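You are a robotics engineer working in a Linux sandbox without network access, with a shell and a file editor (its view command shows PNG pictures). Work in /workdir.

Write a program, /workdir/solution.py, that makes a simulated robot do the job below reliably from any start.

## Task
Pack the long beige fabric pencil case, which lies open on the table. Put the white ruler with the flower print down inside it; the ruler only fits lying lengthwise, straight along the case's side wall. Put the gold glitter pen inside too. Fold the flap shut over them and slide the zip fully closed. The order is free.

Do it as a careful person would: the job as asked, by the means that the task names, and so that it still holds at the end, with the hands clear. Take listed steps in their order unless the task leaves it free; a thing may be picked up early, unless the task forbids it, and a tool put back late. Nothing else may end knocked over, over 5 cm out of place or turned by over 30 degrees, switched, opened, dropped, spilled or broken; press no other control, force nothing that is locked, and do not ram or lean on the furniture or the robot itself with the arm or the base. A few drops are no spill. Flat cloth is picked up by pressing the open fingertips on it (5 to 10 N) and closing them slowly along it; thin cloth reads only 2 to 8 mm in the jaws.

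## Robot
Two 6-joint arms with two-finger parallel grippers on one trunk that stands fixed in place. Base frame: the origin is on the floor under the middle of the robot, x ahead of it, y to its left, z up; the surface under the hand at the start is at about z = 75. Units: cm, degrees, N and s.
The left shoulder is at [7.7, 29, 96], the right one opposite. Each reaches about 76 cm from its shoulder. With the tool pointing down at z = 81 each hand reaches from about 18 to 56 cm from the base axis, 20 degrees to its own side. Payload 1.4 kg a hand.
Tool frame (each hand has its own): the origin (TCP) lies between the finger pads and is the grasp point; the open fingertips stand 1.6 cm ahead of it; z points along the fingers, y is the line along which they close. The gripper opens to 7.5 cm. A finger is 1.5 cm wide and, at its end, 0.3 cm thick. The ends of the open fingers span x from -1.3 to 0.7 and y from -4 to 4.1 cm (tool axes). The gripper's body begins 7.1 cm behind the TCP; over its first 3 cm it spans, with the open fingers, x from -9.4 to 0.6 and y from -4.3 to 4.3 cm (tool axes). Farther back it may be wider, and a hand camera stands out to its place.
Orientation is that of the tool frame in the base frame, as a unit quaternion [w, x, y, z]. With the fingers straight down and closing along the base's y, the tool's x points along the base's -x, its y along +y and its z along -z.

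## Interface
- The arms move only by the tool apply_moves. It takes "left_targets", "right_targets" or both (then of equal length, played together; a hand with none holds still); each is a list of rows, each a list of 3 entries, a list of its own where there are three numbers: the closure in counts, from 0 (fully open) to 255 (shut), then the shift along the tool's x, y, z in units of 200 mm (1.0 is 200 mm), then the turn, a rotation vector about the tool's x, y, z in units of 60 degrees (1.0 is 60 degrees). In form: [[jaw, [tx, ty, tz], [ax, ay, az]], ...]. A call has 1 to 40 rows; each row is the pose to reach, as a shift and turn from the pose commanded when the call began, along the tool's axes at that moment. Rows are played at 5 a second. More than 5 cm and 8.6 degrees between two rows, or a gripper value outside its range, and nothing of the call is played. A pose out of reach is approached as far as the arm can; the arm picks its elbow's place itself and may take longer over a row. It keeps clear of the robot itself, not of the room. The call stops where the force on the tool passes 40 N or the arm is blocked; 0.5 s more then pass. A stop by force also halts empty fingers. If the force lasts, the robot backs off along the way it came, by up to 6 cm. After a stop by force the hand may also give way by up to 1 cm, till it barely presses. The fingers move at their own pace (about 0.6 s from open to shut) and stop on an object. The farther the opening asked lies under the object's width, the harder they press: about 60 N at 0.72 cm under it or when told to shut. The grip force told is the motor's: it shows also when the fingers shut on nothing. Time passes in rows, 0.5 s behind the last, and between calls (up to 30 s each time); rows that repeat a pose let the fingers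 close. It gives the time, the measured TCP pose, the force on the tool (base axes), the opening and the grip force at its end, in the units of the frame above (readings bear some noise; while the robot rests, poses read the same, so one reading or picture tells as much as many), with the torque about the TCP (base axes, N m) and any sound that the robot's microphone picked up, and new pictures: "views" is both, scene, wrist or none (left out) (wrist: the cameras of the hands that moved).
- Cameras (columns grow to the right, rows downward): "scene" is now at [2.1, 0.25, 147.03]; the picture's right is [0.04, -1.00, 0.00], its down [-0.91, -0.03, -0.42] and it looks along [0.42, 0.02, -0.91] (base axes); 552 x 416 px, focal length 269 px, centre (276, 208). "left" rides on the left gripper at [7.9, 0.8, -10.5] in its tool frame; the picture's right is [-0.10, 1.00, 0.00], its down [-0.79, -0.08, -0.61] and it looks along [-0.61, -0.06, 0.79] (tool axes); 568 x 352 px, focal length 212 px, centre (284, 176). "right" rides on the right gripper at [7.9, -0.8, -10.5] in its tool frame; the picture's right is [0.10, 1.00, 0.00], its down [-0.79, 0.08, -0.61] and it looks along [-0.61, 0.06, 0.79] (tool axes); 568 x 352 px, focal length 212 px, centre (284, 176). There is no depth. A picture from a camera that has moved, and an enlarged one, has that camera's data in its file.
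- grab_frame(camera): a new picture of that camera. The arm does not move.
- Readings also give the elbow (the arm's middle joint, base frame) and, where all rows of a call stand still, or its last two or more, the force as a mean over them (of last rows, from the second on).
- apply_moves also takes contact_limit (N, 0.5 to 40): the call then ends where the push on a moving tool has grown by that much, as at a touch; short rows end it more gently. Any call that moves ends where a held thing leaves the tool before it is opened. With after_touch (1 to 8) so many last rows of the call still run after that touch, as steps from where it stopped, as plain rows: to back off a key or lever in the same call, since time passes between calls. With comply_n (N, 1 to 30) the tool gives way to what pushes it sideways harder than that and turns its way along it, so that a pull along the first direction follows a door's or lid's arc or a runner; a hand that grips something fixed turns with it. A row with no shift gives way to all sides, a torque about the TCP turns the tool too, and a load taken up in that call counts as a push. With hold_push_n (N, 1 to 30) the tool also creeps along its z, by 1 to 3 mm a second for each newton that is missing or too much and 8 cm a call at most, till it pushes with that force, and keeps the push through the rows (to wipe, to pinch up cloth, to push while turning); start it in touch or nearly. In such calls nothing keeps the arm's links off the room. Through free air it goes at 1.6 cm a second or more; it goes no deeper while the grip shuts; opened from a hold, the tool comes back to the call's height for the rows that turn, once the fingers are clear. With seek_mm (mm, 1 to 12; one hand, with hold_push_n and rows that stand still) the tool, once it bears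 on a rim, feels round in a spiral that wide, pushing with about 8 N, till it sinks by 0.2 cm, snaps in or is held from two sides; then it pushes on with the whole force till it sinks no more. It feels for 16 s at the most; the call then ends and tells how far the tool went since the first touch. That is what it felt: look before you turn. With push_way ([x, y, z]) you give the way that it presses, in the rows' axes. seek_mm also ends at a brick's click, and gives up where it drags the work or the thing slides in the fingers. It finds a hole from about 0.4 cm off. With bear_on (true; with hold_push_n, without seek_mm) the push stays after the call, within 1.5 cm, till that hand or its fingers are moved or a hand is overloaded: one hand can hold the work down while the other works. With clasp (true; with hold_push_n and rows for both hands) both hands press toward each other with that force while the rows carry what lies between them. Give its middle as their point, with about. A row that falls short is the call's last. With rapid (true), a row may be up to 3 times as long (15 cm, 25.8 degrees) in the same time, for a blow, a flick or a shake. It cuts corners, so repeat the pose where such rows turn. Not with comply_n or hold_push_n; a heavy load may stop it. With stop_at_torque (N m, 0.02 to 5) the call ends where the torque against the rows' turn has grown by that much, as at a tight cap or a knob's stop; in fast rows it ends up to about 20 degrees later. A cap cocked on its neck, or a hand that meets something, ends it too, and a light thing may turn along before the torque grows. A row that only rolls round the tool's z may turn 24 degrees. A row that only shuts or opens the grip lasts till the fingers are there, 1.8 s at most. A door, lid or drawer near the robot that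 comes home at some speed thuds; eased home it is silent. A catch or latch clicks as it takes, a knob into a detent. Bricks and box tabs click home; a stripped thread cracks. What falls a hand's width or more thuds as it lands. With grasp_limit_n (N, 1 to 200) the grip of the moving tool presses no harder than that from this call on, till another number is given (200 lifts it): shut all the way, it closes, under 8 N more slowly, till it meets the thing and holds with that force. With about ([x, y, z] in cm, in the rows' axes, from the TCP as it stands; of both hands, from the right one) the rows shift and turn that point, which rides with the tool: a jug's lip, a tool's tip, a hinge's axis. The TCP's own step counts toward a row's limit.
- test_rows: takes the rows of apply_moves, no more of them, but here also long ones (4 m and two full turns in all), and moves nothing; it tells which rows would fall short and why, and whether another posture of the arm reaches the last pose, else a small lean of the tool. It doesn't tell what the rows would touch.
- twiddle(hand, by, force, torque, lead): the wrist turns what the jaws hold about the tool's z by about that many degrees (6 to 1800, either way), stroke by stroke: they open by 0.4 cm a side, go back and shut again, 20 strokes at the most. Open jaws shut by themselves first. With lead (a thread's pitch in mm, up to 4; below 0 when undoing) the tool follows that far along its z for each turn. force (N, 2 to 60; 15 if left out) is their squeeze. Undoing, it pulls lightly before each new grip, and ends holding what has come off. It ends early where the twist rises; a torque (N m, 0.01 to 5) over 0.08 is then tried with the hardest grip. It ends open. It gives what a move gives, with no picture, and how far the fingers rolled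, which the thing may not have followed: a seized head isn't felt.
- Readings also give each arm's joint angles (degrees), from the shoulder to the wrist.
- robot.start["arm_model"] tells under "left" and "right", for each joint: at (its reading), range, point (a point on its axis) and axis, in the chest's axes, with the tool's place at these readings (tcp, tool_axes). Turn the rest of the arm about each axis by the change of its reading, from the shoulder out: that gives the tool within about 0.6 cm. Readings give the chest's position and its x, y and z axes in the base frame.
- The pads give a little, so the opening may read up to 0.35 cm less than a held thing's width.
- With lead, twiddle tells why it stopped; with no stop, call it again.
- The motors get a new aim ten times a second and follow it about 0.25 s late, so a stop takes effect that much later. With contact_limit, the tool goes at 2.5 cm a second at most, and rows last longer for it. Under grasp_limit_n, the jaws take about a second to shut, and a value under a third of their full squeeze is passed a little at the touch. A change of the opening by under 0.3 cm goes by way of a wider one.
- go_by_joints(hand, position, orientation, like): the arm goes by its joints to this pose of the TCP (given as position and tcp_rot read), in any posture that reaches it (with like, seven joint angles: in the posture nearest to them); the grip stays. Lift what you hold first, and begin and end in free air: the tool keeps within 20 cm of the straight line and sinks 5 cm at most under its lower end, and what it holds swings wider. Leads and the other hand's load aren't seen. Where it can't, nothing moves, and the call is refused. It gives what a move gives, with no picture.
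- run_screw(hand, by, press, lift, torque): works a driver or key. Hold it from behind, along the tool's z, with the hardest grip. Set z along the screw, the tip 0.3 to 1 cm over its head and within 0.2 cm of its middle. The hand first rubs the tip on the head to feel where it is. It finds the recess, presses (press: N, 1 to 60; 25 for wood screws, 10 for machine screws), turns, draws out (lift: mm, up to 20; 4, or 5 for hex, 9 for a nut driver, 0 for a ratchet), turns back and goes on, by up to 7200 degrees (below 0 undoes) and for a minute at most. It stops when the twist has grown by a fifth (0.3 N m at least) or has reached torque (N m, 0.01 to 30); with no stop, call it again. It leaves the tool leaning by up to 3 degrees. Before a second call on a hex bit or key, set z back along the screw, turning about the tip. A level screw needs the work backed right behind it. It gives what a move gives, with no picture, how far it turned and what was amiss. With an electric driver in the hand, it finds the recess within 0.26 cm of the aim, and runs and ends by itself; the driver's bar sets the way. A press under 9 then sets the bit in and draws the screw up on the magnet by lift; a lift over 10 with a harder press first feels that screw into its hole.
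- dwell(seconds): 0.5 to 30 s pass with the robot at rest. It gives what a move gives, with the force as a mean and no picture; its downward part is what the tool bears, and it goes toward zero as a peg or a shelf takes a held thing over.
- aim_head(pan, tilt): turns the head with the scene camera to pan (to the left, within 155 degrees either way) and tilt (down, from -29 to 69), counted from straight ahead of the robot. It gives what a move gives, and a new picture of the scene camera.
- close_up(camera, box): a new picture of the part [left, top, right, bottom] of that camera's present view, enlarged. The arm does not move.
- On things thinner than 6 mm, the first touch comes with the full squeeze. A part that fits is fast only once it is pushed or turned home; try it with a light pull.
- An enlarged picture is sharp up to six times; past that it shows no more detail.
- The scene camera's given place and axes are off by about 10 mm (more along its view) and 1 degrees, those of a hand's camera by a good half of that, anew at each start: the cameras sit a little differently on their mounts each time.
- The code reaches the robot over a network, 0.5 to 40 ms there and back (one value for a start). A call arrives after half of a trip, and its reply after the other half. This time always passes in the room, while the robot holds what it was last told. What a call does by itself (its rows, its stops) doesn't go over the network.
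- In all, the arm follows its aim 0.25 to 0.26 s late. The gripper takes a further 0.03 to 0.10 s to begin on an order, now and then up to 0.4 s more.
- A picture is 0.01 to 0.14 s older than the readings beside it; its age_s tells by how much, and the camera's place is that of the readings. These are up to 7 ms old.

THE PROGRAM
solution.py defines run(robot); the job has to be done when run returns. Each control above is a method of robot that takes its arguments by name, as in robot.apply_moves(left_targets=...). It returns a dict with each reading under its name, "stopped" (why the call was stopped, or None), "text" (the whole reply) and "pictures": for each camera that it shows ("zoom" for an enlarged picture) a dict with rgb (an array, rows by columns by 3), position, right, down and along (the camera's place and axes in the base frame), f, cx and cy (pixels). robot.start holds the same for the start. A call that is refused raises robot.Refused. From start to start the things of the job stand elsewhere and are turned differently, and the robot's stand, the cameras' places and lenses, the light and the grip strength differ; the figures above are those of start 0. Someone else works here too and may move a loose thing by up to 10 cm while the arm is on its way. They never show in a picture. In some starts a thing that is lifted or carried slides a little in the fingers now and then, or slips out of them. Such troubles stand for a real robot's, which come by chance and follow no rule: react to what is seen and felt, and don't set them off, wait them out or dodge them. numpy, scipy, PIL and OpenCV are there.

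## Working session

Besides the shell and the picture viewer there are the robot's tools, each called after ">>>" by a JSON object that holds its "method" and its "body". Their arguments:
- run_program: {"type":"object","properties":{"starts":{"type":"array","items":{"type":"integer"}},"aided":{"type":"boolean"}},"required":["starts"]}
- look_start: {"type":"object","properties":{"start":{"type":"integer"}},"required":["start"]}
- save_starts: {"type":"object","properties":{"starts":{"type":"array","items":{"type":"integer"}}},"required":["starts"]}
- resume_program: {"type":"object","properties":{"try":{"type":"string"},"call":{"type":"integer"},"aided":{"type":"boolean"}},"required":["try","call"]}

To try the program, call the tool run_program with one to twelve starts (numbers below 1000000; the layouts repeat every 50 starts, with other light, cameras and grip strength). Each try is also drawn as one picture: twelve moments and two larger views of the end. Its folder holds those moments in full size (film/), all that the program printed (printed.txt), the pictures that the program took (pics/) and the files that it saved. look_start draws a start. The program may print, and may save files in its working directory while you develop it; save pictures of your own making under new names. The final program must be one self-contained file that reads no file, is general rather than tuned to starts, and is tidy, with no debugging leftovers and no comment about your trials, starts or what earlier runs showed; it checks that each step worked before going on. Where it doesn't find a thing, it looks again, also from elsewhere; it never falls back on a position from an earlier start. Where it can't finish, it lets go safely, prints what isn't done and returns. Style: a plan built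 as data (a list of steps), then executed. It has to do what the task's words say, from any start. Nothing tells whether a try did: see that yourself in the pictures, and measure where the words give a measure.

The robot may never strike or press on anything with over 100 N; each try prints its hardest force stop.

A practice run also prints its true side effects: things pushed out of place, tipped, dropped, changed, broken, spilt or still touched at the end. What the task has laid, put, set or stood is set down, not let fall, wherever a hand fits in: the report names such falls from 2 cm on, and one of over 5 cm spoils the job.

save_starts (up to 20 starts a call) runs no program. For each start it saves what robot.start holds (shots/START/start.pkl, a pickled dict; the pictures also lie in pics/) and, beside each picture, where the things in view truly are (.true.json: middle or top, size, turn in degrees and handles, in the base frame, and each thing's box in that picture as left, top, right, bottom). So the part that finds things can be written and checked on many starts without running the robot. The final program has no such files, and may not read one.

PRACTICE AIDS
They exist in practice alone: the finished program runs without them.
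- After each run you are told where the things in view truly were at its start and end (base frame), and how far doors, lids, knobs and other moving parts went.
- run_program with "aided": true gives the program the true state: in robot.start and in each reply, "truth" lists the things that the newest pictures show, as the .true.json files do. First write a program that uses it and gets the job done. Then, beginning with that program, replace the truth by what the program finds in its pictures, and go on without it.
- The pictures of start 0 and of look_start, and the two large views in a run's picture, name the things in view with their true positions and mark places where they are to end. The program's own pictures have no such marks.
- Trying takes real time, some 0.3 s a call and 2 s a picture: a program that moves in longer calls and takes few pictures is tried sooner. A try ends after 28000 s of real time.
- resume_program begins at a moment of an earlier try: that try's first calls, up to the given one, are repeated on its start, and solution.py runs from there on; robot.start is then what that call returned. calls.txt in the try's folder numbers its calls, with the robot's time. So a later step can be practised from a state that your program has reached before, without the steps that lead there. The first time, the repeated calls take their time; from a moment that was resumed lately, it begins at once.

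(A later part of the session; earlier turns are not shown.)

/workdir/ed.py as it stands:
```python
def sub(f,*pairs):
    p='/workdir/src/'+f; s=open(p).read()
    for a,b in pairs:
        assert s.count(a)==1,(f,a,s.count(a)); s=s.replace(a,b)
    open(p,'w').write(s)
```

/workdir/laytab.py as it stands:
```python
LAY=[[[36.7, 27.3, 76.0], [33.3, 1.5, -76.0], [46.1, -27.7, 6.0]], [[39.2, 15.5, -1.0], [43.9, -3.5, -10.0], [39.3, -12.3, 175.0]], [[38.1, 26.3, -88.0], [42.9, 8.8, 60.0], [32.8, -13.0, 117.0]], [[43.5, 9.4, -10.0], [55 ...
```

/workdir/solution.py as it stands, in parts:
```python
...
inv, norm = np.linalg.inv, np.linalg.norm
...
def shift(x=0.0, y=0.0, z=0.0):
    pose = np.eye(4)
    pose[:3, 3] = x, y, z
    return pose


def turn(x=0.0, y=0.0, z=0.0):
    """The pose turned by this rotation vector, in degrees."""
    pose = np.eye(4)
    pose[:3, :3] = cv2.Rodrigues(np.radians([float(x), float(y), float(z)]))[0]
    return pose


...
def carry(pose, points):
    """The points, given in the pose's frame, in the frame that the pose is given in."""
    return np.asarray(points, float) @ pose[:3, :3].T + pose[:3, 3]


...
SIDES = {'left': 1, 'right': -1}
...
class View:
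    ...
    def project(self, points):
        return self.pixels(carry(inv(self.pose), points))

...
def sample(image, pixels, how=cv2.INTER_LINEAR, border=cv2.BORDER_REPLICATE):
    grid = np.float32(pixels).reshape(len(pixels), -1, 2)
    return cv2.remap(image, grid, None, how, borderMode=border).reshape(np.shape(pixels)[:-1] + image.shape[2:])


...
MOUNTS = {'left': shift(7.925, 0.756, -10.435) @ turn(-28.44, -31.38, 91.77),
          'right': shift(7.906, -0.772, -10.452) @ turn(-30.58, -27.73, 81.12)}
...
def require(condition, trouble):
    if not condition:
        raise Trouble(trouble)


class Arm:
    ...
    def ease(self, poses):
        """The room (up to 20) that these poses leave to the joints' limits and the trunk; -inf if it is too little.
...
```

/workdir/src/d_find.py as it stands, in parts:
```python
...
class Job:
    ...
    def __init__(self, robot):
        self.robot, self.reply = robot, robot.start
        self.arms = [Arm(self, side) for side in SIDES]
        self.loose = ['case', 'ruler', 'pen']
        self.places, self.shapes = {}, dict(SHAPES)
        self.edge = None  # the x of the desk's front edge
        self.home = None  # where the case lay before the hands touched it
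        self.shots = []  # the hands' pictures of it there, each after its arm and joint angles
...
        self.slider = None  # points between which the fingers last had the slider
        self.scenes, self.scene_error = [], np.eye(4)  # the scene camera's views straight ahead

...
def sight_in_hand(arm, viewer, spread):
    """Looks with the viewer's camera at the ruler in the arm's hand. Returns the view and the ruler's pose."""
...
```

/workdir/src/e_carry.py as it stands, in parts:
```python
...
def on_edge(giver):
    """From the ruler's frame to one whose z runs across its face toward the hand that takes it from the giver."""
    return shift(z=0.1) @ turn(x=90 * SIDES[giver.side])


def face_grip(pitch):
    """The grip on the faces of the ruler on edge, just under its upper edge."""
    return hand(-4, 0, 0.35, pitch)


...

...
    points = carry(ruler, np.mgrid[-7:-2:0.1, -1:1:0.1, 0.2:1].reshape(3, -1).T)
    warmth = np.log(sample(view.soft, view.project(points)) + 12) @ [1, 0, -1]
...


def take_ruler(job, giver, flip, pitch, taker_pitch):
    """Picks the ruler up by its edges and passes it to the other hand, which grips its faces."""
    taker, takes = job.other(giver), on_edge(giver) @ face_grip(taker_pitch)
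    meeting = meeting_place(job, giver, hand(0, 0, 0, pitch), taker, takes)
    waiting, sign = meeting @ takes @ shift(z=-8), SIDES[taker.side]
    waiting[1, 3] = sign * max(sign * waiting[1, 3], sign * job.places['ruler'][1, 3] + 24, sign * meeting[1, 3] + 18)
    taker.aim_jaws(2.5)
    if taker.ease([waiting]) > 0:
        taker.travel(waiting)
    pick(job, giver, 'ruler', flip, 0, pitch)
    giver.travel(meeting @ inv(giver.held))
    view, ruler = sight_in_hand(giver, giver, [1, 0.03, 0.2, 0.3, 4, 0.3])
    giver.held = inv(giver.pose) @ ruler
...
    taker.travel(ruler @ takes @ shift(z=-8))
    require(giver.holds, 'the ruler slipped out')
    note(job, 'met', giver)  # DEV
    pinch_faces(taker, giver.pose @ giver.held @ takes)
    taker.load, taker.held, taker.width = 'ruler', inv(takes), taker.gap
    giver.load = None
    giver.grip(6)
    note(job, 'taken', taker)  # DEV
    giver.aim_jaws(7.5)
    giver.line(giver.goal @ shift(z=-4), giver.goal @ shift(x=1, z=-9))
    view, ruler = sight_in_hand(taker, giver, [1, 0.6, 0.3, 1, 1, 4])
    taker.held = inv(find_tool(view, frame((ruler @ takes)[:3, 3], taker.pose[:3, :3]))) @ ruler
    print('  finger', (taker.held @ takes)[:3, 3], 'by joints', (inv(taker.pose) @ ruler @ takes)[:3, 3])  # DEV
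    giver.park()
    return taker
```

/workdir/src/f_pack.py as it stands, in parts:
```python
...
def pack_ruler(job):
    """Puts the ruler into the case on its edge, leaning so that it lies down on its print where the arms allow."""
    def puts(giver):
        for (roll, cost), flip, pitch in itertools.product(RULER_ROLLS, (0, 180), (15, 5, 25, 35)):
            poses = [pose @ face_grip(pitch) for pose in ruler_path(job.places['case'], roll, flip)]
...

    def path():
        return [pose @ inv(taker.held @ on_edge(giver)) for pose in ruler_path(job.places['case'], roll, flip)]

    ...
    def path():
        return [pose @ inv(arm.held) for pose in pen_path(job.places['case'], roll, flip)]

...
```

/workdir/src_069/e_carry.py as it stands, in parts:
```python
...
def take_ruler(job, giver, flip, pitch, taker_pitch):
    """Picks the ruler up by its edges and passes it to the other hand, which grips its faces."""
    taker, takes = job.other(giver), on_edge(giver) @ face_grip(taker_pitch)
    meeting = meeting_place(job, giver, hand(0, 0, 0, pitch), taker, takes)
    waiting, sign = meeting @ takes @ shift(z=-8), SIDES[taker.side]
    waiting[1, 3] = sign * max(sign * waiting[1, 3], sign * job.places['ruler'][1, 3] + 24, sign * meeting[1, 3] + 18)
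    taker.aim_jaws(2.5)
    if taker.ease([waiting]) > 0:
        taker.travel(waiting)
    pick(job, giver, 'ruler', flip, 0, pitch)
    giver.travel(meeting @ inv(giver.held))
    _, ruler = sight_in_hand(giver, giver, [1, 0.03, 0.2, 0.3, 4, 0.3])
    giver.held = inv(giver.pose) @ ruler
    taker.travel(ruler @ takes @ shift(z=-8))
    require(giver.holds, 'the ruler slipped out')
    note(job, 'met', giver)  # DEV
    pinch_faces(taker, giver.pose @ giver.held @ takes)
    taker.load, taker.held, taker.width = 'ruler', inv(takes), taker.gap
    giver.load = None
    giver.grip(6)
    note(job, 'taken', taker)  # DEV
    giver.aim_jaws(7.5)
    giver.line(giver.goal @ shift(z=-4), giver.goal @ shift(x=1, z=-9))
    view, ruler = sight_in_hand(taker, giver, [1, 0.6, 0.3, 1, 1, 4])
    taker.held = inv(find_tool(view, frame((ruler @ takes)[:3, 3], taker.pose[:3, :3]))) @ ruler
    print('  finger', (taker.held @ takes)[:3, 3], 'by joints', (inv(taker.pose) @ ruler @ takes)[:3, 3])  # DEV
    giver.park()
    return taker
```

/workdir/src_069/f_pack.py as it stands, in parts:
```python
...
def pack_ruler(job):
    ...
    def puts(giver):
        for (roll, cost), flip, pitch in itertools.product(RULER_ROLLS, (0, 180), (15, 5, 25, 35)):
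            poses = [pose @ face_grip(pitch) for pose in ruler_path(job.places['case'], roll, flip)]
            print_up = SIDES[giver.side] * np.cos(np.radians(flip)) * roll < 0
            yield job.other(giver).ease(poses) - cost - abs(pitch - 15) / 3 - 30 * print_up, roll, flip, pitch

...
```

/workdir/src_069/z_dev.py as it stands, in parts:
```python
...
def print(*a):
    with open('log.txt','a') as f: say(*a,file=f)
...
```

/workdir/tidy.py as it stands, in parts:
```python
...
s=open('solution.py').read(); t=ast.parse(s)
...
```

```bash
cd /workdir; cp src_069/f_pack.py src/f_pack.py; cp src_069/e_carry.py src/e_carry.py; python - <<'E'
from ed import sub
sub('d_find.py',("""        self.slider = None  #""","""        self.face = 1  # the ruler's upper face: 1 for the printed one, -1 for the blank one
        self.slider = None  #"""))
sub('e_carry.py',
('''def take_ruler(job, giver, flip, pitch, taker_pitch):
''','''def check_face(job, view, ruler):
    """Notes, by its orange flowers, which face of the ruler is up; if it is the other one, a new plan is needed."""
    points = carry(ruler, np.mgrid[-7:-2:0.1, -1:1:0.1, 0.2:1].reshape(3, -1).T)
    warmth = np.log(sample(view.soft, view.project(points)) + 12) @ [1, 0, -1]
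    expected, job.face = job.face, 1 if np.ptp(np.percentile(warmth, (20, 90))) > 0.15 else -1
    require(job.face == expected, 'the ruler has turned over')


def take_ruler(job, giver, flip, pitch, taker_pitch):
'''),
('''    _, ruler = sight_in_hand(giver, giver, [1, 0.03, 0.2, 0.3, 4, 0.3])
    giver.held = inv(giver.pose) @ ruler
''','''    view, ruler = sight_in_hand(giver, giver, [1, 0.03, 0.2, 0.3, 4, 0.3])
    giver.held = inv(giver.pose) @ ruler
    check_face(job, view, ruler)
'''))
sub('f_pack.py',("print_up = SIDES[giver.side] * np.cos","print_up = job.face * SIDES[giver.side] * np.cos"),("- 30 * print_up","- 60 * print_up"))
E
python build.py final; python tidy.py; awk 'length>120{print FNR": "length}' solution.py; diff final_069.py solution.py; cat > t108.py <<'E'
import numpy as np, sys, importlib
from laytab import LAY
import solution as S
def plans(face):
    class A(S.Arm):
        def __init__(s,side): s.side=side; s.offsets=np.zeros(6); s.mount=S.MOUNTS[side]; s.balked=[]
    class J:
        def other(s,a): return s.arms[1-s.arms.index(a)]
    class Done(Exception): pass
    def pick(*a): raise Done('relay')
    def take(job,giver,flip,pitch,tp):
        t=job.other(giver); t.held=S.inv(S.on_edge(giver)@S.face_grip(tp)); job.w=(giver.side,flip,pitch,tp); return t
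    def put(job,arm,path,gaps,lean):
        up=(path()[-1]@arm.held)[2,2]*face; raise Done(f'{job.w} lean {lean} ease {arm.ease(path()):.0f} print z {up:.2f}')
    S.pick,S.take_ruler,S.put_in=pick,take,put
    out=[]
    for k,(r,c,p) in enumerate(LAY):
        j=J(); j.arms=[A('left'),A('right')]; j.loose=['case','ruler','pen']; j.face=face
        j.places={n:S.shift(t[0],t[1],75)@S.turn(z=t[2]) for n,t in (('ruler',r),('case',c),('pen',p))}
        try: S.pack_ruler(j)
        except (Done,S.Trouble) as e: out.append(str(e))
    return out
for f in (1,-1):
    c=plans(f); print(f,'print up',[k for k,x in enumerate(c) if 'z 0' in x],'relay',[k for k,x in enumerate(c) if x=='relay'],[x for x in c if 'ease' not in x and x!='relay'],sorted(int(x.split('ease ')[1].split()[0]) for x in c if 'ease' in x)[:8])
E
python t108.py
```

```text
used once: ['run']
undefined: set()
643a644
>         self.face = 1  # the ruler's upper face: 1 for the printed one, -1 for the blank one
1157a1159,1166
> def check_face(job, view, ruler):
>     """Notes, by its orange flowers, which face of the ruler is up; if it is the other one, a new plan is needed."""
>     points = carry(ruler, np.mgrid[-7:-2:0.1, -1:1:0.1, 0.2:1].reshape(3, -1).T)
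>     warmth = np.log(sample(view.soft, view.project(points)) + 12) @ [1, 0, -1]
>     expected, job.face = job.face, 1 if np.ptp(np.percentile(warmth, (20, 90))) > 0.15 else -1
>     require(job.face == expected, 'the ruler has turned over')
> 
> 
1169c1178
<     _, ruler = sight_in_hand(giver, giver, [1, 0.03, 0.2, 0.3, 4, 0.3])
---
>     view, ruler = sight_in_hand(giver, giver, [1, 0.03, 0.2, 0.3, 4, 0.3])
1170a1180
>     check_face(job, view, ruler)
1237,1238c1247,1248
<             print_up = SIDES[giver.side] * np.cos(np.radians(flip)) * roll < 0
<             yield job.other(giver).ease(poses) - cost - abs(pitch - 15) / 3 - 30 * print_up, roll, flip, pitch
---
>             print_up = job.face * SIDES[giver.side] * np.cos(np.radians(flip)) * roll < 0
>             yield job.other(giver).ease(poses) - cost - abs(pitch - 15) / 3 - 60 * print_up, roll, flip, pitch
1 print up [] relay [20, 34] [] [7, 9, 10, 11, 12, 17, 17, 17]
-1 print up [] relay [3, 18, 20, 26, 27, 38, 41, 42] [] [9, 11, 12, 14, 15, 16, 16, 18]
```

```bash
cd /workdir; cp solution.py final_071.py; rm -rf src_071; cp -r src src_071; grep -c DEV solution.py
```

```text
0
```

>>> {"method": "run_program", "body": {"starts": [1610,1617,1618,1619,1621,1622,1623,1624,1625,1627,1631,1634]}}

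```text
start 1610: the program ran to its end; ended at 381 s after 738 calls; force stops 0; side effects: none; picture: runs/071_start1610/film.png
truly, at the start (base frame, cm): floral ruler middle [32.7, 22.0, 75.1], turned 60.0 degrees; pencil case top [39.4, -9.3, 75.3], turned -148.0 degrees; glitter pen middle [29.6, -26.3, 75.6], turned -29.0 degrees; pencil case flap middle [37.7, -6.6, 78.9], turned to 110.0 degrees (shut 0.0, open 110.0); key ring middle [29.8, -14.8, 76.9], turned to -0.2 degrees (shut -5.0, open 110.0); pen button middle [23.2, -22.7, 75.5], slid to -0.0 (shut 0.0, open 0.4); pencil case middle [39.4, -9.3, 77.0], turned -148.0 degrees; zebra bookmark middle [58.3, -22.2, 76.5], turned -90.0 degrees; bird bookmark middle [60.2, -16.6, 76.5], turned -90.0 degrees; wrapped craft mat middle [58.1, -33.9, 75.1], turned -91.0 degrees; wrapped notebook middle [62.4, -20.1, 75.8], turned -90.0 degrees; pencil middle [64.2, -28.4, 75.4], turned -180.0 degrees; bear sticky note pack middle [57.6, -43.0, 75.2], turned -90.0 degrees; glue tape roller middle [64.8, -33.3, 75.7], turned -90.0 degrees; heart corner bookmark middle [68.1, -23.6, 76.6], turned -90.0 degrees; metal feather bookmark middle [69.6, -17.4, 76.6], turned -90.0 degrees
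truly, at the end (base frame, cm): floral ruler middle [36.4, 19.2, 76.5], turned -69.0 degrees; pencil case top [39.4, -9.3, 75.3], turned -148.0 degrees; glitter pen middle [29.6, -26.3, 75.6], turned -29.0 degrees; pencil case flap middle [37.7, -6.6, 78.9], turned to 110.0 degrees (shut 0.0, open 110.0); pencil case zip middle [45.9, -5.4, 79.5], slid to 16.0 (shut 0.0, open 16.0); bear sticky note pack middle [57.6, -43.0, 75.2], turned -90.0 degrees; stapler arm middle [55.5, 53.8, 79.1], turned to -0.0 degrees (shut 0.0, open 9.0); clear sticky note pack middle [56.7, -63.0, 75.2], turned -90.0 degrees; cat index tab pack middle [59.6, -50.7, 75.2], turned -89.0 degrees; stapler middle [55.5, 54.0, 76.6], turned -84.0 degrees; rubber stamp middle [55.0, 39.0, 78.9], turned -90.0 degrees; wrapped craft mat middle [58.1, -33.9, 75.1], turned -91.0 degrees
truly, parts that move: pencil case flap turns from 0 (shut) to 110 (open) degrees: 110 at the start, 110 to 110 on the way, 110 at the end; key ring turns from -5 (shut) to 110 (open) degrees: -0.2 at the start, -0.2 to -0.2 on the way, -0.2 at the end; pen button slides from 0 (shut) to 4 (open) mm: -0 at the start, -0 to -0 on the way, -0 at the end; stapler arm turns from 0 (shut) to 9 (open) degrees: -0 at the start, -0 to -0 on the way, -0 at the end; pencil case zip slides from 0 (shut) to 160 (open) mm: 160 at the start, 160 to 160 on the way, 160 at the end; letter scale tare button slides from 0 (shut) to 2 (open) mm: -0 at the start, -0 to -0 on the way, -0 at the end
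Trying to put the ruler into the case: the second hand missed the ruler
Trying to put the ruler into the case: the ruler is not seen on the desk
Trying to put the ruler into the case: the ruler is not seen on the desk
Trying to put the ruler into the case: the ruler is not seen on the desk
Trying to put the ruler into the case: the ruler is not seen on the desk
Trying to put the ruler into the case: the ruler is not seen on the desk
Trying to put the ruler into the case: the ruler is not seen on the desk
Trying to put the ruler into the case: the ruler is not seen on the desk
Trying to put the ruler into the case: the ruler is not seen on the desk
Trying to put the ruler into the case: the ruler is not seen on the desk
Trying to put the ruler into the case: the ruler is not seen on the desk
Trying to put the ruler into the case: the ruler is not seen on the desk
Trying to put the ruler into the case: the ruler is not seen on the desk
Trying to put the ruler into the case: the ruler is not seen on the desk
Trying to put the ruler into the case: the ruler is not seen on the desk
Trying to put the ruler into the case: the ruler is not seen on the desk
Trying to put the ruler into the case: the ruler is not seen on the desk
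Trying to put the ruler into the case: the ruler is not seen on the desk
Trying to put the ruler into the case: the ruler is not seen on the desk
Trying to put the ruler into the case: the ruler is not seen on the desk
Trying to put the ruler into the case: the ruler is not seen on the desk
Trying to put the ruler into the case: the ruler is not seen on the desk
Trying to put the ruler into the case: the ruler is not seen on the desk
Trying to put the ruler into the case: the ruler is not seen on the desk
Trying to put the ruler into the case: the ruler is not seen on the desk
Not done: put the ruler into the case; put the pen into the case; fold the flap shut; close the zip; leave the case in its place

start 1617: the program ran to its end; ended at 389 s after 228 calls; force stops 0; side effects: none; picture: runs/071_start1617/film.png
truly, at the start (base frame, cm): floral ruler middle [32.8, 8.1, 75.1], turned 29.0 degrees; pencil case top [48.3, -9.2, 75.3], turned 109.0 degrees; glitter pen middle [40.6, -27.8, 75.6], turned 87.0 degrees; pencil case flap middle [51.3, -8.2, 78.9], turned to 110.0 degrees (shut 0.0, open 110.0); pencil case middle [48.3, -9.2, 77.0], turned 109.0 degrees; key ring middle [45.1, 1.4, 76.9], turned to -0.2 degrees (shut -5.0, open 110.0); zebra bookmark middle [63.3, -17.2, 76.5], turned -90.0 degrees; wrapped craft mat middle [63.1, -28.9, 75.1], turned -91.0 degrees; bird bookmark middle [65.2, -11.6, 76.5], turned -90.0 degrees; bear sticky note pack middle [62.6, -38.0, 75.2], turned -90.0 degrees; wrapped notebook middle [67.4, -15.1, 75.8], turned -90.0 degrees; pencil middle [69.2, -23.4, 75.4], turned -180.0 degrees; glue tape roller middle [69.8, -28.3, 75.7], turned -90.0 degrees
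truly, at the end (base frame, cm): pencil case top [48.4, -9.2, 75.3], turned 108.0 degrees; pencil case flap middle [49.5, -8.8, 78.7], turned to -0.0 degrees (shut 0.0, open 110.0); pencil case zip middle [45.7, -1.1, 79.5], slid to 0.0 (shut 0.0, open 16.0); rubber stamp middle [60.0, 44.0, 78.9], turned -90.0 degrees; stapler arm middle [60.5, 58.8, 79.1], turned to -0.0 degrees (shut 0.0, open 9.0); stapler middle [60.5, 59.0, 76.6], turned -84.0 degrees
truly, parts that move: pencil case flap turns from 0 (shut) to 110 (open) degrees: 110 at the start, -0 to 110 on the way, -0 at the end; key ring turns from -5 (shut) to 110 (open) degrees: -0.2 at the start, -3.5 to -0.2 on the way, -3.5 at the end; stapler arm turns from 0 (shut) to 9 (open) degrees: -0 at the start, -0 to -0 on the way, -0 at the end; pencil case zip slides from 0 (shut) to 160 (open) mm: 160 at the start, -0 to 160 on the way, 0 at the end; pen button slides from 0 (shut) to 4 (open) mm: -0 at the start, -0 to -0 on the way, -0 at the end
Trying to put the pen into the case: the right arm stopped short: stopped in row 7 (right hand): the held thing left the tool; the commanded pose is now the measured one
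Trying to put the pen into the case: the pen is not where it was
The ruler and the pen are in the case, and its zip is closed.

start 1618: the program ran to its end; ended at 315 s after 179 calls; force stops 0; side effects: none; picture: runs/071_start1618/film.png
truly, at the start (base frame, cm): floral ruler middle [37.6, 21.3, 75.1], turned -79.0 degrees; pencil case top [51.9, -10.2, 75.3], turned -86.0 degrees; glitter pen middle [43.3, -9.3, 75.6], turned 91.0 degrees; pencil case flap middle [48.7, -10.5, 78.9], turned to 110.0 degrees (shut 0.0, open 110.0); pencil case middle [51.9, -10.2, 77.0], turned -86.0 degrees; key ring middle [52.4, -21.3, 76.9], turned to -0.2 degrees (shut -5.0, open 110.0); rubber stamp middle [60.0, 39.0, 78.9], turned -90.0 degrees; stapler arm middle [60.5, 53.8, 79.1], turned to -0.0 degrees (shut 0.0, open 9.0); stapler middle [60.5, 54.0, 76.6], turned -84.0 degrees; zebra bookmark middle [63.3, -22.2, 76.5], turned -90.0 degrees; bird bookmark middle [65.2, -16.6, 76.5], turned -90.0 degrees; wrapped notebook middle [67.4, -20.1, 75.8], turned -90.0 degrees; wrapped craft mat middle [63.1, -33.9, 75.1], turned -91.0 degrees
truly, at the end (base frame, cm): pencil case top [51.8, -10.3, 75.3], turned -86.0 degrees; pencil case flap middle [50.6, -10.4, 78.7], turned to -0.0 degrees (shut 0.0, open 110.0); pencil case zip middle [52.5, -18.7, 79.5], slid to 0.0 (shut 0.0, open 16.0); stapler arm middle [60.5, 53.8, 79.1], turned to -0.0 degrees (shut 0.0, open 9.0)
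truly, parts that move: pencil case flap turns from 0 (shut) to 110 (open) degrees: 110 at the start, -0 to 110 on the way, -0 at the end; key ring turns from -5 (shut) to 110 (open) degrees: -0.2 at the start, -3.6 to -0.2 on the way, -3.6 at the end; stapler arm turns from 0 (shut) to 9 (open) degrees: -0 at the start, -0 to -0 on the way, -0 at the end; pencil case zip slides from 0 (shut) to 160 (open) mm: 160 at the start, -0 to 160 on the way, 0 at the end; pen button slides from 0 (shut) to 4 (open) mm: -0 at the start, -0 to -0 on the way, -0 at the end
The ruler and the pen are in the case, and its zip is closed.

start 1619: the program ran to its end; ended at 393 s after 211 calls; force stops 0; side effects: none; picture: runs/071_start1619/film.png
truly, at the start (base frame, cm): floral ruler middle [35.9, 26.8, 75.1], turned -171.0 degrees; pencil case top [40.1, 5.1, 75.3], turned 3.0 degrees; glitter pen middle [36.1, -23.0, 75.6], turned -19.0 degrees; pencil case flap middle [40.3, 1.9, 78.9], turned to 110.0 degrees (shut 0.0, open 110.0); pencil case zip middle [32.5, 4.7, 79.5], slid to 16.0 (shut 0.0, open 16.0); pencil case middle [40.1, 5.1, 77.0], turned 3.0 degrees; rubber stamp middle [55.0, 44.0, 78.9], turned -90.0 degrees; stapler arm middle [55.5, 58.9, 79.1], turned to -0.0 degrees (shut 0.0, open 9.0); stapler middle [55.5, 59.0, 76.6], turned -84.0 degrees; zebra bookmark middle [58.3, -17.1, 76.5], turned -90.0 degrees; bird bookmark middle [60.2, -11.5, 76.5], turned -90.0 degrees
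truly, at the end (base frame, cm): pencil case top [40.3, 5.7, 75.3], turned -1.0 degrees; pencil case flap middle [40.2, 4.4, 78.7], turned to -0.0 degrees (shut 0.0, open 110.0); pencil case zip middle [48.7, 5.5, 79.5], slid to 0.0 (shut 0.0, open 16.0); rubber stamp middle [55.0, 44.0, 78.9], turned -90.0 degrees; stapler arm middle [55.5, 58.9, 79.1], turned to -0.0 degrees (shut 0.0, open 9.0); stapler middle [55.5, 59.0, 76.6], turned -84.0 degrees; clear sticky note pack middle [56.7, -58.0, 75.2], turned -90.0 degrees
truly, parts that move: pencil case flap turns from 0 (shut) to 110 (open) degrees: 110 at the start, 0 to 110 on the way, -0 at the end; pencil case zip slides from 0 (shut) to 160 (open) mm: 160 at the start, -0 to 160 on the way, 0 at the end; stapler arm turns from 0 (shut) to 9 (open) degrees: -0 at the start, -0 to -0 on the way, -0 at the end; pen button slides from 0 (shut) to 4 (open) mm: -0 at the start, -0 to -0 on the way, -0 at the end; key ring turns from -5 (shut) to 110 (open) degrees: -0.2 at the start, -4.6 to -0.2 on the way, -4.6 at the end; letter scale tare button slides from 0 (shut) to 2 (open) mm: -0 at the start, -0 to -0 on the way, -0 at the end
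The ruler and the pen are in the case, and its zip is closed.

start 1621: the program ran to its end; ended at 330 s after 178 calls; force stops 0; side effects: none; picture: runs/071_start1621/film.png
truly, at the start (base frame, cm): floral ruler middle [35.8, 31.1, 75.1], turned 6.0 degrees; pencil case top [44.0, 5.8, 75.3], turned -52.0 degrees; glitter pen middle [33.9, -0.4, 75.6], turned -96.0 degrees; pencil case flap middle [41.5, 3.8, 78.9], turned to 110.0 degrees (shut 0.0, open 110.0); pencil case zip middle [39.3, 11.8, 79.5], slid to 16.0 (shut 0.0, open 16.0); pencil case middle [44.0, 5.8, 77.0], turned -52.0 degrees; key ring middle [50.6, -3.1, 76.9], turned to -0.2 degrees (shut -5.0, open 110.0); zebra bookmark middle [63.3, -12.2, 76.5], turned -90.0 degrees; rubber stamp middle [60.0, 49.0, 78.9], turned -90.0 degrees; bird bookmark middle [65.2, -6.6, 76.5], turned -90.0 degrees; tape dispenser middle [71.0, 16.5, 78.6], turned -4.0 degrees
truly, at the end (base frame, cm): pencil case top [44.2, 5.4, 75.3], turned -52.0 degrees; pencil case flap middle [43.3, 4.7, 78.7], turned to -0.0 degrees (shut 0.0, open 110.0); pencil case zip middle [49.5, -1.2, 79.5], slid to 0.0 (shut 0.0, open 16.0); rubber stamp middle [60.0, 49.0, 78.9], turned -90.0 degrees; clear sticky note pack middle [61.7, -53.0, 75.2], turned -90.0 degrees
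truly, parts that move: pencil case flap turns from 0 (shut) to 110 (open) degrees: 110 at the start, -0 to 110 on the way, -0 at the end; pencil case zip slides from 0 (shut) to 160 (open) mm: 160 at the start, -0 to 160 on the way, 0 at the end; key ring turns from -5 (shut) to 110 (open) degrees: -0.2 at the start, -3.5 to -0.2 on the way, -3.5 at the end; pen button slides from 0 (shut) to 4 (open) mm: -0 at the start, -0 to -0 on the way, -0 at the end; letter scale tare button slides from 0 (shut) to 2 (open) mm: -0 at the start, -0 to -0 on the way, -0 at the end; stapler arm turns from 0 (shut) to 9 (open) degrees: -0 at the start, -0 to -0 on the way, -0 at the end
The ruler and the pen are in the case, and its zip is closed.

start 1622: the program ran to its end; ended at 336 s after 198 calls; force stops 0; side effects: none; picture: runs/071_start1622/film.png
truly, at the start (base frame, cm): floral ruler middle [39.8, 26.1, 75.1], turned -137.0 degrees; pencil case top [40.5, -1.8, 75.3], turned 33.0 degrees; glitter pen middle [47.4, -16.4, 75.6], turned -38.0 degrees; pencil case flap middle [42.2, -4.5, 78.9], turned to 110.0 degrees (shut 0.0, open 110.0); pencil case zip middle [34.1, -5.9, 79.5], slid to 16.0 (shut 0.0, open 16.0); pencil case middle [40.5, -1.8, 77.0], turned 33.0 degrees; key ring middle [50.0, 3.9, 76.9], turned to -0.2 degrees (shut -5.0, open 110.0); zebra bookmark middle [63.3, -17.2, 76.5], turned -90.0 degrees; bird bookmark middle [65.2, -11.6, 76.5], turned -90.0 degrees; wrapped craft mat middle [63.1, -28.9, 75.1], turned -91.0 degrees; wrapped notebook middle [67.4, -15.1, 75.8], turned -90.0 degrees; tape dispenser middle [71.0, 11.5, 78.6], turned -4.0 degrees
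truly, at the end (base frame, cm): pencil case top [40.3, -1.3, 75.3], turned 34.0 degrees; pencil case flap middle [41.0, -2.4, 78.7], turned to -0.0 degrees (shut 0.0, open 110.0); pencil case zip middle [47.3, 3.4, 79.5], slid to 0.0 (shut 0.0, open 16.0); rubber stamp middle [60.0, 44.0, 78.9], turned -90.0 degrees; stapler arm middle [60.5, 58.8, 79.1], turned to -0.0 degrees (shut 0.0, open 9.0)
truly, parts that move: pencil case flap turns from 0 (shut) to 110 (open) degrees: 110 at the start, -0 to 110 on the way, -0 at the end; pencil case zip slides from 0 (shut) to 160 (open) mm: 160 at the start, -0 to 160 on the way, 0 at the end; key ring turns from -5 (shut) to 110 (open) degrees: -0.2 at the start, -3.1 to -0.2 on the way, -3.1 at the end; stapler arm turns from 0 (shut) to 9 (open) degrees: -0 at the start, -0 to -0 on the way, -0 at the end; pen button slides from 0 (shut) to 4 (open) mm: -0 at the start, -0 to -0 on the way, -0 at the end; letter scale tare button slides from 0 (shut) to 2 (open) mm: -0 at the start, -0 to -0 on the way, -0 at the end
Trying to put the pen into the case: the pen is not where it was
The ruler and the pen are in the case, and its zip is closed.

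start 1623: the program ran to its end; ended at 320 s after 185 calls; force stops 0; side effects: none; picture: runs/071_start1623/film.png
truly, at the start (base frame, cm): floral ruler middle [39.8, 26.4, 75.1], turned -94.0 degrees; pencil case top [46.5, 2.5, 75.3], turned -166.0 degrees; glitter pen middle [52.7, -18.0, 75.6], turned -105.0 degrees; pencil case flap middle [45.7, 5.6, 78.9], turned to 110.0 degrees (shut 0.0, open 110.0); key ring middle [35.7, 0.1, 76.9], turned to -0.2 degrees (shut -5.0, open 110.0); pencil case middle [46.5, 2.5, 77.0], turned -166.0 degrees; zebra bookmark middle [63.3, -17.2, 76.5], turned -90.0 degrees; bird bookmark middle [65.2, -11.6, 76.5], turned -90.0 degrees
truly, at the end (base frame, cm): pencil case top [45.9, 3.0, 75.3], turned -167.0 degrees; pencil case flap middle [45.6, 4.2, 78.7], turned to -0.0 degrees (shut 0.0, open 110.0); pencil case zip middle [37.8, 1.2, 79.5], slid to 0.11 (shut 0.0, open 16.0)
truly, parts that move: pencil case flap turns from 0 (shut) to 110 (open) degrees: 110 at the start, -0 to 110 on the way, -0 at the end; key ring turns from -5 (shut) to 110 (open) degrees: -0.2 at the start, -3.9 to -0.2 on the way, -3.9 at the end; pencil case zip slides from 0 (shut) to 160 (open) mm: 160 at the start, -0 to 160 on the way, 1.1 at the end; pen button slides from 0 (shut) to 4 (open) mm: -0 at the start, -0 to -0 on the way, -0 at the end; stapler arm turns from 0 (shut) to 9 (open) degrees: -0 at the start, -0 to -0 on the way, -0 at the end; letter scale tare button slides from 0 (shut) to 2 (open) mm: -0 at the start, -0 to -0 on the way, -0 at the end
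The ruler and the pen are in the case, and its zip is closed.

start 1624: the program ran to its end; ended at 613 s after 394 calls; force stops 0; side effects: none; picture: runs/071_start1624/film.png
truly, at the start (base frame, cm): floral ruler middle [48.0, 17.8, 75.1], turned -173.0 degrees; pencil case top [48.0, -5.2, 75.3], turned -159.0 degrees; glitter pen middle [42.1, -28.3, 75.6], turned 102.0 degrees; pencil case flap middle [46.9, -2.2, 78.9], turned to 110.0 degrees (shut 0.0, open 110.0); key ring middle [37.5, -8.8, 76.9], turned to -0.2 degrees (shut -5.0, open 110.0); pencil case middle [48.0, -5.2, 77.0], turned -159.0 degrees; rubber stamp middle [60.0, 39.0, 78.9], turned -90.0 degrees; stapler arm middle [60.5, 53.8, 79.1], turned to -0.0 degrees (shut 0.0, open 9.0); stapler middle [60.5, 54.0, 76.6], turned -84.0 degrees
truly, at the end (base frame, cm): floral ruler middle [44.7, -5.1, 75.4], turned 106.0 degrees; pencil case top [44.8, -5.4, 75.3], turned -163.0 degrees; pencil case flap middle [44.5, -4.2, 78.7], turned to -0.0 degrees (shut 0.0, open 110.0); pencil case zip middle [36.8, -7.9, 79.5], slid to 0.0 (shut 0.0, open 16.0); stapler arm middle [60.5, 53.8, 79.1], turned to -0.0 degrees (shut 0.0, open 9.0); rubber stamp middle [60.0, 39.0, 78.9], turned -90.0 degrees; stapler middle [60.5, 54.0, 76.6], turned -84.0 degrees
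truly, parts that move: pencil case flap turns from 0 (shut) to 110 (open) degrees: 110 at the start, -0 to 110 on the way, -0 at the end; key ring turns from -5 (shut) to 110 (open) degrees: -0.2 at the start, -5 to -0.2 on the way, -5 at the end; stapler arm turns from 0 (shut) to 9 (open) degrees: -0 at the start, -0 to -0 on the way, -0 at the end; pencil case zip slides from 0 (shut) to 160 (open) mm: 160 at the start, -0 to 160 on the way, 0 at the end; pen button slides from 0 (shut) to 4 (open) mm: -0 at the start, -0 to -0 on the way, -0 at the end
Trying to put the ruler into the case: the left arm stopped short: stopped in row 13 (left hand): the held thing left the tool; the commanded pose is now the measured one
Trying to put the ruler into the case: the left arm stopped short: stopped in row 6 (left hand): the held thing left the tool; the commanded pose is now the measured one
Trying to put the ruler into the case: the ruler does not go in
Trying to put the pen into the case: the right arm stopped short: stopped in row 7 (right hand): the held thing left the tool; the commanded pose is now the measured one
Trying to put the pen into the case: the right arm stopped short: stopped in row 9 (right hand): the held thing left the tool; the commanded pose is now the measured one
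The ruler and the pen are in the case, and its zip is closed.

start 1625: the program ran to its end; ended at 405 s after 231 calls; force stops 0; side effects: none; picture: runs/071_start1625/film.png
truly, at the start (base frame, cm): floral ruler middle [39.8, 22.2, 75.1], turned 64.0 degrees; pencil case top [37.6, 3.3, 75.3], turned -25.0 degrees; glitter pen middle [42.2, -13.5, 75.6], turned 74.0 degrees; pencil case flap middle [36.3, 0.4, 78.9], turned to 110.0 degrees (shut 0.0, open 110.0); pencil case zip middle [30.7, 6.5, 79.5], slid to 16.0 (shut 0.0, open 16.0); pencil case middle [37.6, 3.3, 77.0], turned -25.0 degrees; key ring middle [47.5, -1.7, 76.9], turned to -0.2 degrees (shut -5.0, open 110.0); zebra bookmark middle [63.3, -17.2, 76.5], turned -90.0 degrees; rubber stamp middle [60.0, 44.0, 78.9], turned -90.0 degrees; bird bookmark middle [65.2, -11.6, 76.5], turned -90.0 degrees; wrapped notebook middle [67.4, -15.1, 75.8], turned -90.0 degrees; wrapped craft mat middle [63.1, -28.9, 75.1], turned -91.0 degrees; tape dispenser middle [71.0, 11.5, 78.6], turned -4.0 degrees
truly, at the end (base frame, cm): pencil case top [37.9, 2.9, 75.3], turned -26.0 degrees; pencil case flap middle [37.4, 1.8, 78.7], turned to -0.0 degrees (shut 0.0, open 110.0); pencil case zip middle [45.5, -0.7, 79.5], slid to 0.0 (shut 0.0, open 16.0); rubber stamp middle [60.0, 44.0, 78.9], turned -90.0 degrees; stapler arm middle [60.5, 58.8, 79.1], turned to -0.0 degrees (shut 0.0, open 9.0); stapler middle [60.5, 59.0, 76.6], turned -84.0 degrees
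truly, parts that move: pencil case flap turns from 0 (shut) to 110 (open) degrees: 110 at the start, -0 to 110 on the way, -0 at the end; pencil case zip slides from 0 (shut) to 160 (open) mm: 160 at the start, -0 to 160 on the way, 0 at the end; key ring turns from -5 (shut) to 110 (open) degrees: -0.2 at the start, -4.2 to -0.2 on the way, -4.2 at the end; stapler arm turns from 0 (shut) to 9 (open) degrees: -0 at the start, -0 to -0 on the way, -0 at the end; pen button slides from 0 (shut) to 4 (open) mm: -0 at the start, -0 to -0 on the way, -0 at the end; letter scale tare button slides from 0 (shut) to 2 (open) mm: -0 at the start, -0 to -0 on the way, -0 at the end
Trying to put the pen into the case: the fingers missed the pen
The ruler and the pen are in the case, and its zip is closed.

start 1627: the program ran to its end; ended at 314 s after 180 calls; force stops 0; side effects: none; picture: runs/071_start1627/film.png
truly, at the start (base frame, cm): floral ruler middle [39.9, 33.2, 75.1], turned -92.0 degrees; pencil case top [52.5, -5.5, 75.3], turned 89.0 degrees; glitter pen middle [39.0, 0.8, 75.6], turned -162.0 degrees; pencil case flap middle [55.7, -5.6, 78.9], turned to 110.0 degrees (shut 0.0, open 110.0); pencil case middle [52.5, -5.5, 77.0], turned 89.0 degrees; key ring middle [53.1, 5.6, 76.9], turned to -0.2 degrees (shut -5.0, open 110.0); zebra bookmark middle [63.3, -12.2, 76.5], turned -90.0 degrees; wrapped craft mat middle [63.1, -23.9, 75.1], turned -91.0 degrees; bird bookmark middle [65.2, -6.6, 76.5], turned -90.0 degrees; wrapped notebook middle [67.4, -10.1, 75.8], turned -90.0 degrees; bear sticky note pack middle [62.6, -33.0, 75.2], turned -90.0 degrees
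truly, at the end (base frame, cm): pencil case top [52.2, -5.6, 75.3], turned 88.0 degrees; pencil case flap middle [53.4, -5.6, 78.7], turned to -0.0 degrees (shut 0.0, open 110.0); pencil case zip middle [52.4, 2.8, 79.5], slid to 0.0 (shut 0.0, open 16.0); rubber stamp middle [60.0, 49.0, 78.9], turned -90.0 degrees
truly, parts that move: pencil case flap turns from 0 (shut) to 110 (open) degrees: 110 at the start, -0 to 110 on the way, -0 at the end; key ring turns from -5 (shut) to 110 (open) degrees: -0.2 at the start, -3.7 to -0.2 on the way, -3.7 at the end; pencil case zip slides from 0 (shut) to 160 (open) mm: 160 at the start, -0 to 160 on the way, 0 at the end; pen button slides from 0 (shut) to 4 (open) mm: -0 at the start, -0 to -0 on the way, -0 at the end; stapler arm turns from 0 (shut) to 9 (open) degrees: -0 at the start, -0 to -0 on the way, -0 at the end
The ruler and the pen are in the case, and its zip is closed.

start 1631: the program ran to its end; ended at 374 s after 209 calls; force stops 0; side effects: none; picture: runs/071_start1631/film.png
truly, at the start (base frame, cm): floral ruler middle [40.4, 16.4, 75.1], turned 171.0 degrees; pencil case top [48.1, 1.1, 75.3], turned -13.0 degrees; glitter pen middle [39.5, -24.4, 75.6], turned 71.0 degrees; pencil case flap middle [47.4, -2.0, 78.9], turned to 110.0 degrees (shut 0.0, open 110.0); pencil case zip middle [40.7, 2.9, 79.5], slid to 16.0 (shut 0.0, open 16.0); pencil case middle [48.1, 1.1, 77.0], turned -13.0 degrees; rubber stamp middle [65.0, 44.0, 78.9], turned -90.0 degrees; zebra bookmark middle [68.3, -17.2, 76.5], turned -90.0 degrees
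truly, at the end (base frame, cm): pencil case top [47.8, 0.7, 75.3], turned -16.0 degrees; pencil case flap middle [47.5, -0.4, 78.7], turned to -0.0 degrees (shut 0.0, open 110.0); pencil case zip middle [55.9, -1.6, 79.5], slid to 0.0 (shut 0.0, open 16.0)
truly, parts that move: pencil case flap turns from 0 (shut) to 110 (open) degrees: 110 at the start, -0 to 110 on the way, -0 at the end; pencil case zip slides from 0 (shut) to 160 (open) mm: 160 at the start, -0 to 160 on the way, 0 at the end; pen button slides from 0 (shut) to 4 (open) mm: -0 at the start, -0 to -0 on the way, -0 at the end; key ring turns from -5 (shut) to 110 (open) degrees: -0.2 at the start, -3.6 to -0.2 on the way, -3.6 at the end; stapler arm turns from 0 (shut) to 9 (open) degrees: -0 at the start, -0 to -0 on the way, -0 at the end
Trying to put the ruler into the case: the left arm stopped short: stopped in row 6 (left hand): the held thing left the tool; the commanded pose is now the measured one
The ruler and the pen are in the case, and its zip is closed.

start 1634: the program ran to its end; ended at 473 s after 304 calls; force stops 0; side effects: none; picture: runs/071_start1634/film.png
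truly, at the start (base frame, cm): floral ruler middle [35.4, 25.2, 75.1], turned 105.0 degrees; pencil case top [34.4, 4.5, 75.3], turned -151.0 degrees; glitter pen middle [40.7, -17.4, 75.6], turned -147.0 degrees; pencil case flap middle [32.8, 7.3, 78.9], turned to 110.0 degrees (shut 0.0, open 110.0); key ring middle [24.5, -0.6, 76.9], turned to -0.2 degrees (shut -5.0, open 110.0); pencil case middle [34.4, 4.5, 77.0], turned -151.0 degrees; zebra bookmark middle [58.3, -17.1, 76.5], turned -90.0 degrees; bird bookmark middle [60.2, -11.5, 76.5], turned -90.0 degrees; tape dispenser middle [66.0, 11.5, 78.6], turned -4.0 degrees; rubber stamp middle [55.0, 44.0, 78.9], turned -90.0 degrees; wrapped notebook middle [62.4, -15.1, 75.8], turned -90.0 degrees; wrapped craft mat middle [58.1, -28.9, 75.1], turned -91.0 degrees
truly, at the end (base frame, cm): pencil case top [33.7, 4.6, 75.3], turned -150.0 degrees; pencil case flap middle [33.1, 5.6, 78.7], turned to -0.0 degrees (shut 0.0, open 110.0); pencil case zip middle [26.5, 0.3, 79.5], slid to 0.0 (shut 0.0, open 16.0); rubber stamp middle [55.0, 44.0, 78.9], turned -90.0 degrees; stapler arm middle [55.5, 58.9, 79.1], turned to -0.0 degrees (shut 0.0, open 9.0); stapler middle [55.5, 59.0, 76.6], turned -84.0 degrees; clear sticky note pack middle [56.7, -58.0, 75.2], turned -90.0 degrees; bear sticky note pack middle [57.6, -38.0, 75.2], turned -90.0 degrees; cat index tab pack middle [59.6, -45.7, 75.2], turned -89.0 degrees
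truly, parts that move: pencil case flap turns from 0 (shut) to 110 (open) degrees: 110 at the start, -0 to 110 on the way, -0 at the end; key ring turns from -5 (shut) to 110 (open) degrees: -0.2 at the start, -4.6 to -0.2 on the way, -4.6 at the end; stapler arm turns from 0 (shut) to 9 (open) degrees: -0 at the start, -0 to -0 on the way, -0 at the end; pencil case zip slides from 0 (shut) to 160 (open) mm: 160 at the start, -0 to 160 on the way, 0 at the end; pen button slides from 0 (shut) to 4 (open) mm: -0 at the start, -0 to -0 on the way, -0 at the end; letter scale tare button slides from 0 (shut) to 2 (open) mm: -0 at the start, -0 to -0 on the way, -0 at the end
Trying to put the pen into the case: the pen stays between the fingers
The pen fell at the opening of the case and is not on the desk: it is taken to be inside.
Trying to close the zip: the left arm stopped short: out of reach
The ruler and the pen are in the case, and its zip is closed.
```

```bash
cd /workdir; ls runs/071_start1610/film; sed -n 44,75p runs/071_start1610/calls.txt | tr '\n' ';'; python - <<'E'
import glob,cv2,numpy as np,os
d='runs/071_start1610'
fs=sorted(glob.glob(d+'/pics/*.png'),key=lambda f:int(os.path.basename(f).split('_')[0]))
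fs=[f for f in fs if int(os.path.basename(f).split('_')[0])>=50][:9]
fl=sorted(glob.glob(d+'/film/*.png'))[1:4]
A=[]
for f in fl+fs:
    im=cv2.resize(cv2.imread(f),(340,240),interpolation=cv2.INTER_AREA); cv2.putText(im,os.path.basename(f)[:-4],(4,14),0,.5,(0,0,255),1); A.append(im)
cv2.imwrite('m.png',np.vstack([np.hstack(A[i:i+4]) for i in range(0,12,4)]))
E
sed -n 1,40p src/d_find.py; sed -n '/^def rough_places/,/^def [a-z]*[^s](/p' src/b_vision.py | head -45
```

```text
00_0s.png
01_110s.png
02_172s.png
03_216s.png
04_251s.png
05_278s.png
06_308s.png
07_327s.png
08_341s.png
09_352s.png
10_366s.png
11_381s.png
44 83.5 s apply_moves;45 84.2 s apply_moves;46 86.5 s apply_moves;47 88.5 s apply_moves;48 91.6 s apply_moves;49 91.6 s grab_frame;50 93.2 s apply_moves;51 94.3 s apply_moves;52 95.4 s apply_moves;53 96.8 s apply_moves;54 97.9 s apply_moves;55 99.2 s apply_moves;56 100.1 s apply_moves;57 100.9 s apply_moves;58 102.4 s apply_moves;59 103.5 s apply_moves;60 104.5 s dwell;61 106.5 s apply_moves;62 107.2 s apply_moves;63 109.7 s apply_moves;64 111.6 s apply_moves;65 112.4 s apply_moves;66 116.7 s apply_moves;67 117.7 s aim_head;68 117.9 s close_up;69 118.2 s close_up;70 118.4 s close_up;71 118.5 s close_up;72 118.8 s close_up;73 119.0 s close_up;74 119.2 s close_up;75 119.5 s close_up;from c_arm import *
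from scipy.optimize import least_squares

# ---------------------------------------- finding the things

LYING, PROPPED = [1, 1, 0.25, 0.7, 0.7, 3], [1, 1, 0.4, 5, 2, 3]  # how far a thing's pose may be from the guess


def best(ways):
    """The way with the highest rating, which is its first entry."""
    return max(ways, key=lambda way: way[0])


def heading(pose):
    return np.degrees(np.arctan2(pose[1, 0], pose[0, 0]))


def level(pose):
    """The pose without its tilt."""
    return shift(*pose[:3, 3]) @ turn(z=heading(pose))


def is_propped(pose):
    """Tells whether a thing in this pose is off the desk, at least with one end."""
    return pose[2, 3] > DESK + 1


class Job:
    """What is known of the robot and of the things on the desk."""

    def __init__(self, robot):
        self.robot, self.reply = robot, robot.start
        self.arms = [Arm(self, side) for side in SIDES]
        self.loose = ['case', 'ruler', 'pen']
        self.places, self.shapes = {}, dict(SHAPES)
        self.edge = None  # the x of the desk's front edge
        self.home = None  # where the case lay before the hands touched it
        self.shots = []  # the hands' pictures of it there, each after its arm and joint angles
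        self.face = 1  # the ruler's upper face: 1 for the printed one, -1 for the blank one
        self.slider = None  # points between which the fingers last had the slider
def rough_places(view, tone, shape, guess, span, yaws, count, cell=0.2):
    """The best matches (score, place) of the shape, on the desk within span (x, y) of the guess and turned by a yaw.

    A match has more of the tone (weights for red, green and blue) inside its outline than outside.
    """
    height = DESK + np.vstack(shape)[:, 2].mean()
    rim = int(15 / cell)
    nx, ny = (int(s / cell) + rim for s in span)
    grid = np.mgrid[-nx:nx + 1, -ny:ny + 1].transpose(1, 2, 0) * cell + guess[:2, 3]
    pixels = view.project(np.dstack([grid, np.full(grid.shape[:2], height)]))
    from_above = cv2.GaussianBlur(sample(view.soft, pixels) @ tone, (0, 0), 1.0)
    slopes = np.stack(np.gradient(from_above), -1) * view.sees(pixels)[..., None]
    slopes = cv2.GaussianBlur(np.float32(slopes / (norm(slopes, axis=-1, keepdims=True) + 6)), (0, 0), 0.2 / cell)
    eye, maps = view.pose[:3, 3], []

    def on_level(pixels):
        rays = np.c_[(pixels - view.centre) / view.f, np.ones(len(pixels))] @ view.pose[:3, :3].T
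        return (eye + rays * (height - eye[2]) / np.minimum(rays[:, 2:], -1e-3))[:, :2]

    for yaw in yaws:
        pose = inv(view.pose) @ guess @ turn(z=yaw)
        points, normals = outline(view, pose, shape, 0.7)
        pixels = view.pixels(carry(pose, points))
        spots = on_level(pixels)
        tangents = on_level(pixels + 0.1 * normals[:, ::-1] * [1, -1]) - spots
        inward = unit(tangents)[:, ::-1] * [1, -1]
        inward *= -np.sign((inward * (on_level(pixels + 0.1 * normals) - spots)).sum(1, keepdims=True))
        cells = np.clip(np.round((spots - guess[:2, 3]) / cell).astype(int) + rim, 0, 2 * rim)
        maps.append(sum(slopes[i:i + 2 * (nx - rim) + 1, j:j + 2 * (ny - rim) + 1] @ np.float32(n)
                        for (i, j), n in zip(cells, inward)) / len(cells))
    maps, places, near = np.array(maps), [], int(1.5 / cell)
    for _ in range(count):
        k, i, j = np.unravel_index(maps.argmax(), maps.shape)
        pose = shift((i - nx + rim) * cell, (j - ny + rim) * cell) @ guess @ turn(z=yaws[k])
        places.append((float(maps[k, i, j]), pose))
        alike = np.cos(np.radians(np.subtract(yaws, yaws[k]))) > 0.9
        maps[alike, max(i - near, 0):i + near, max(j - near, 0):j + near] = -1
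    return places


def match(view, shape, pose_of, spread, reach=16):
```

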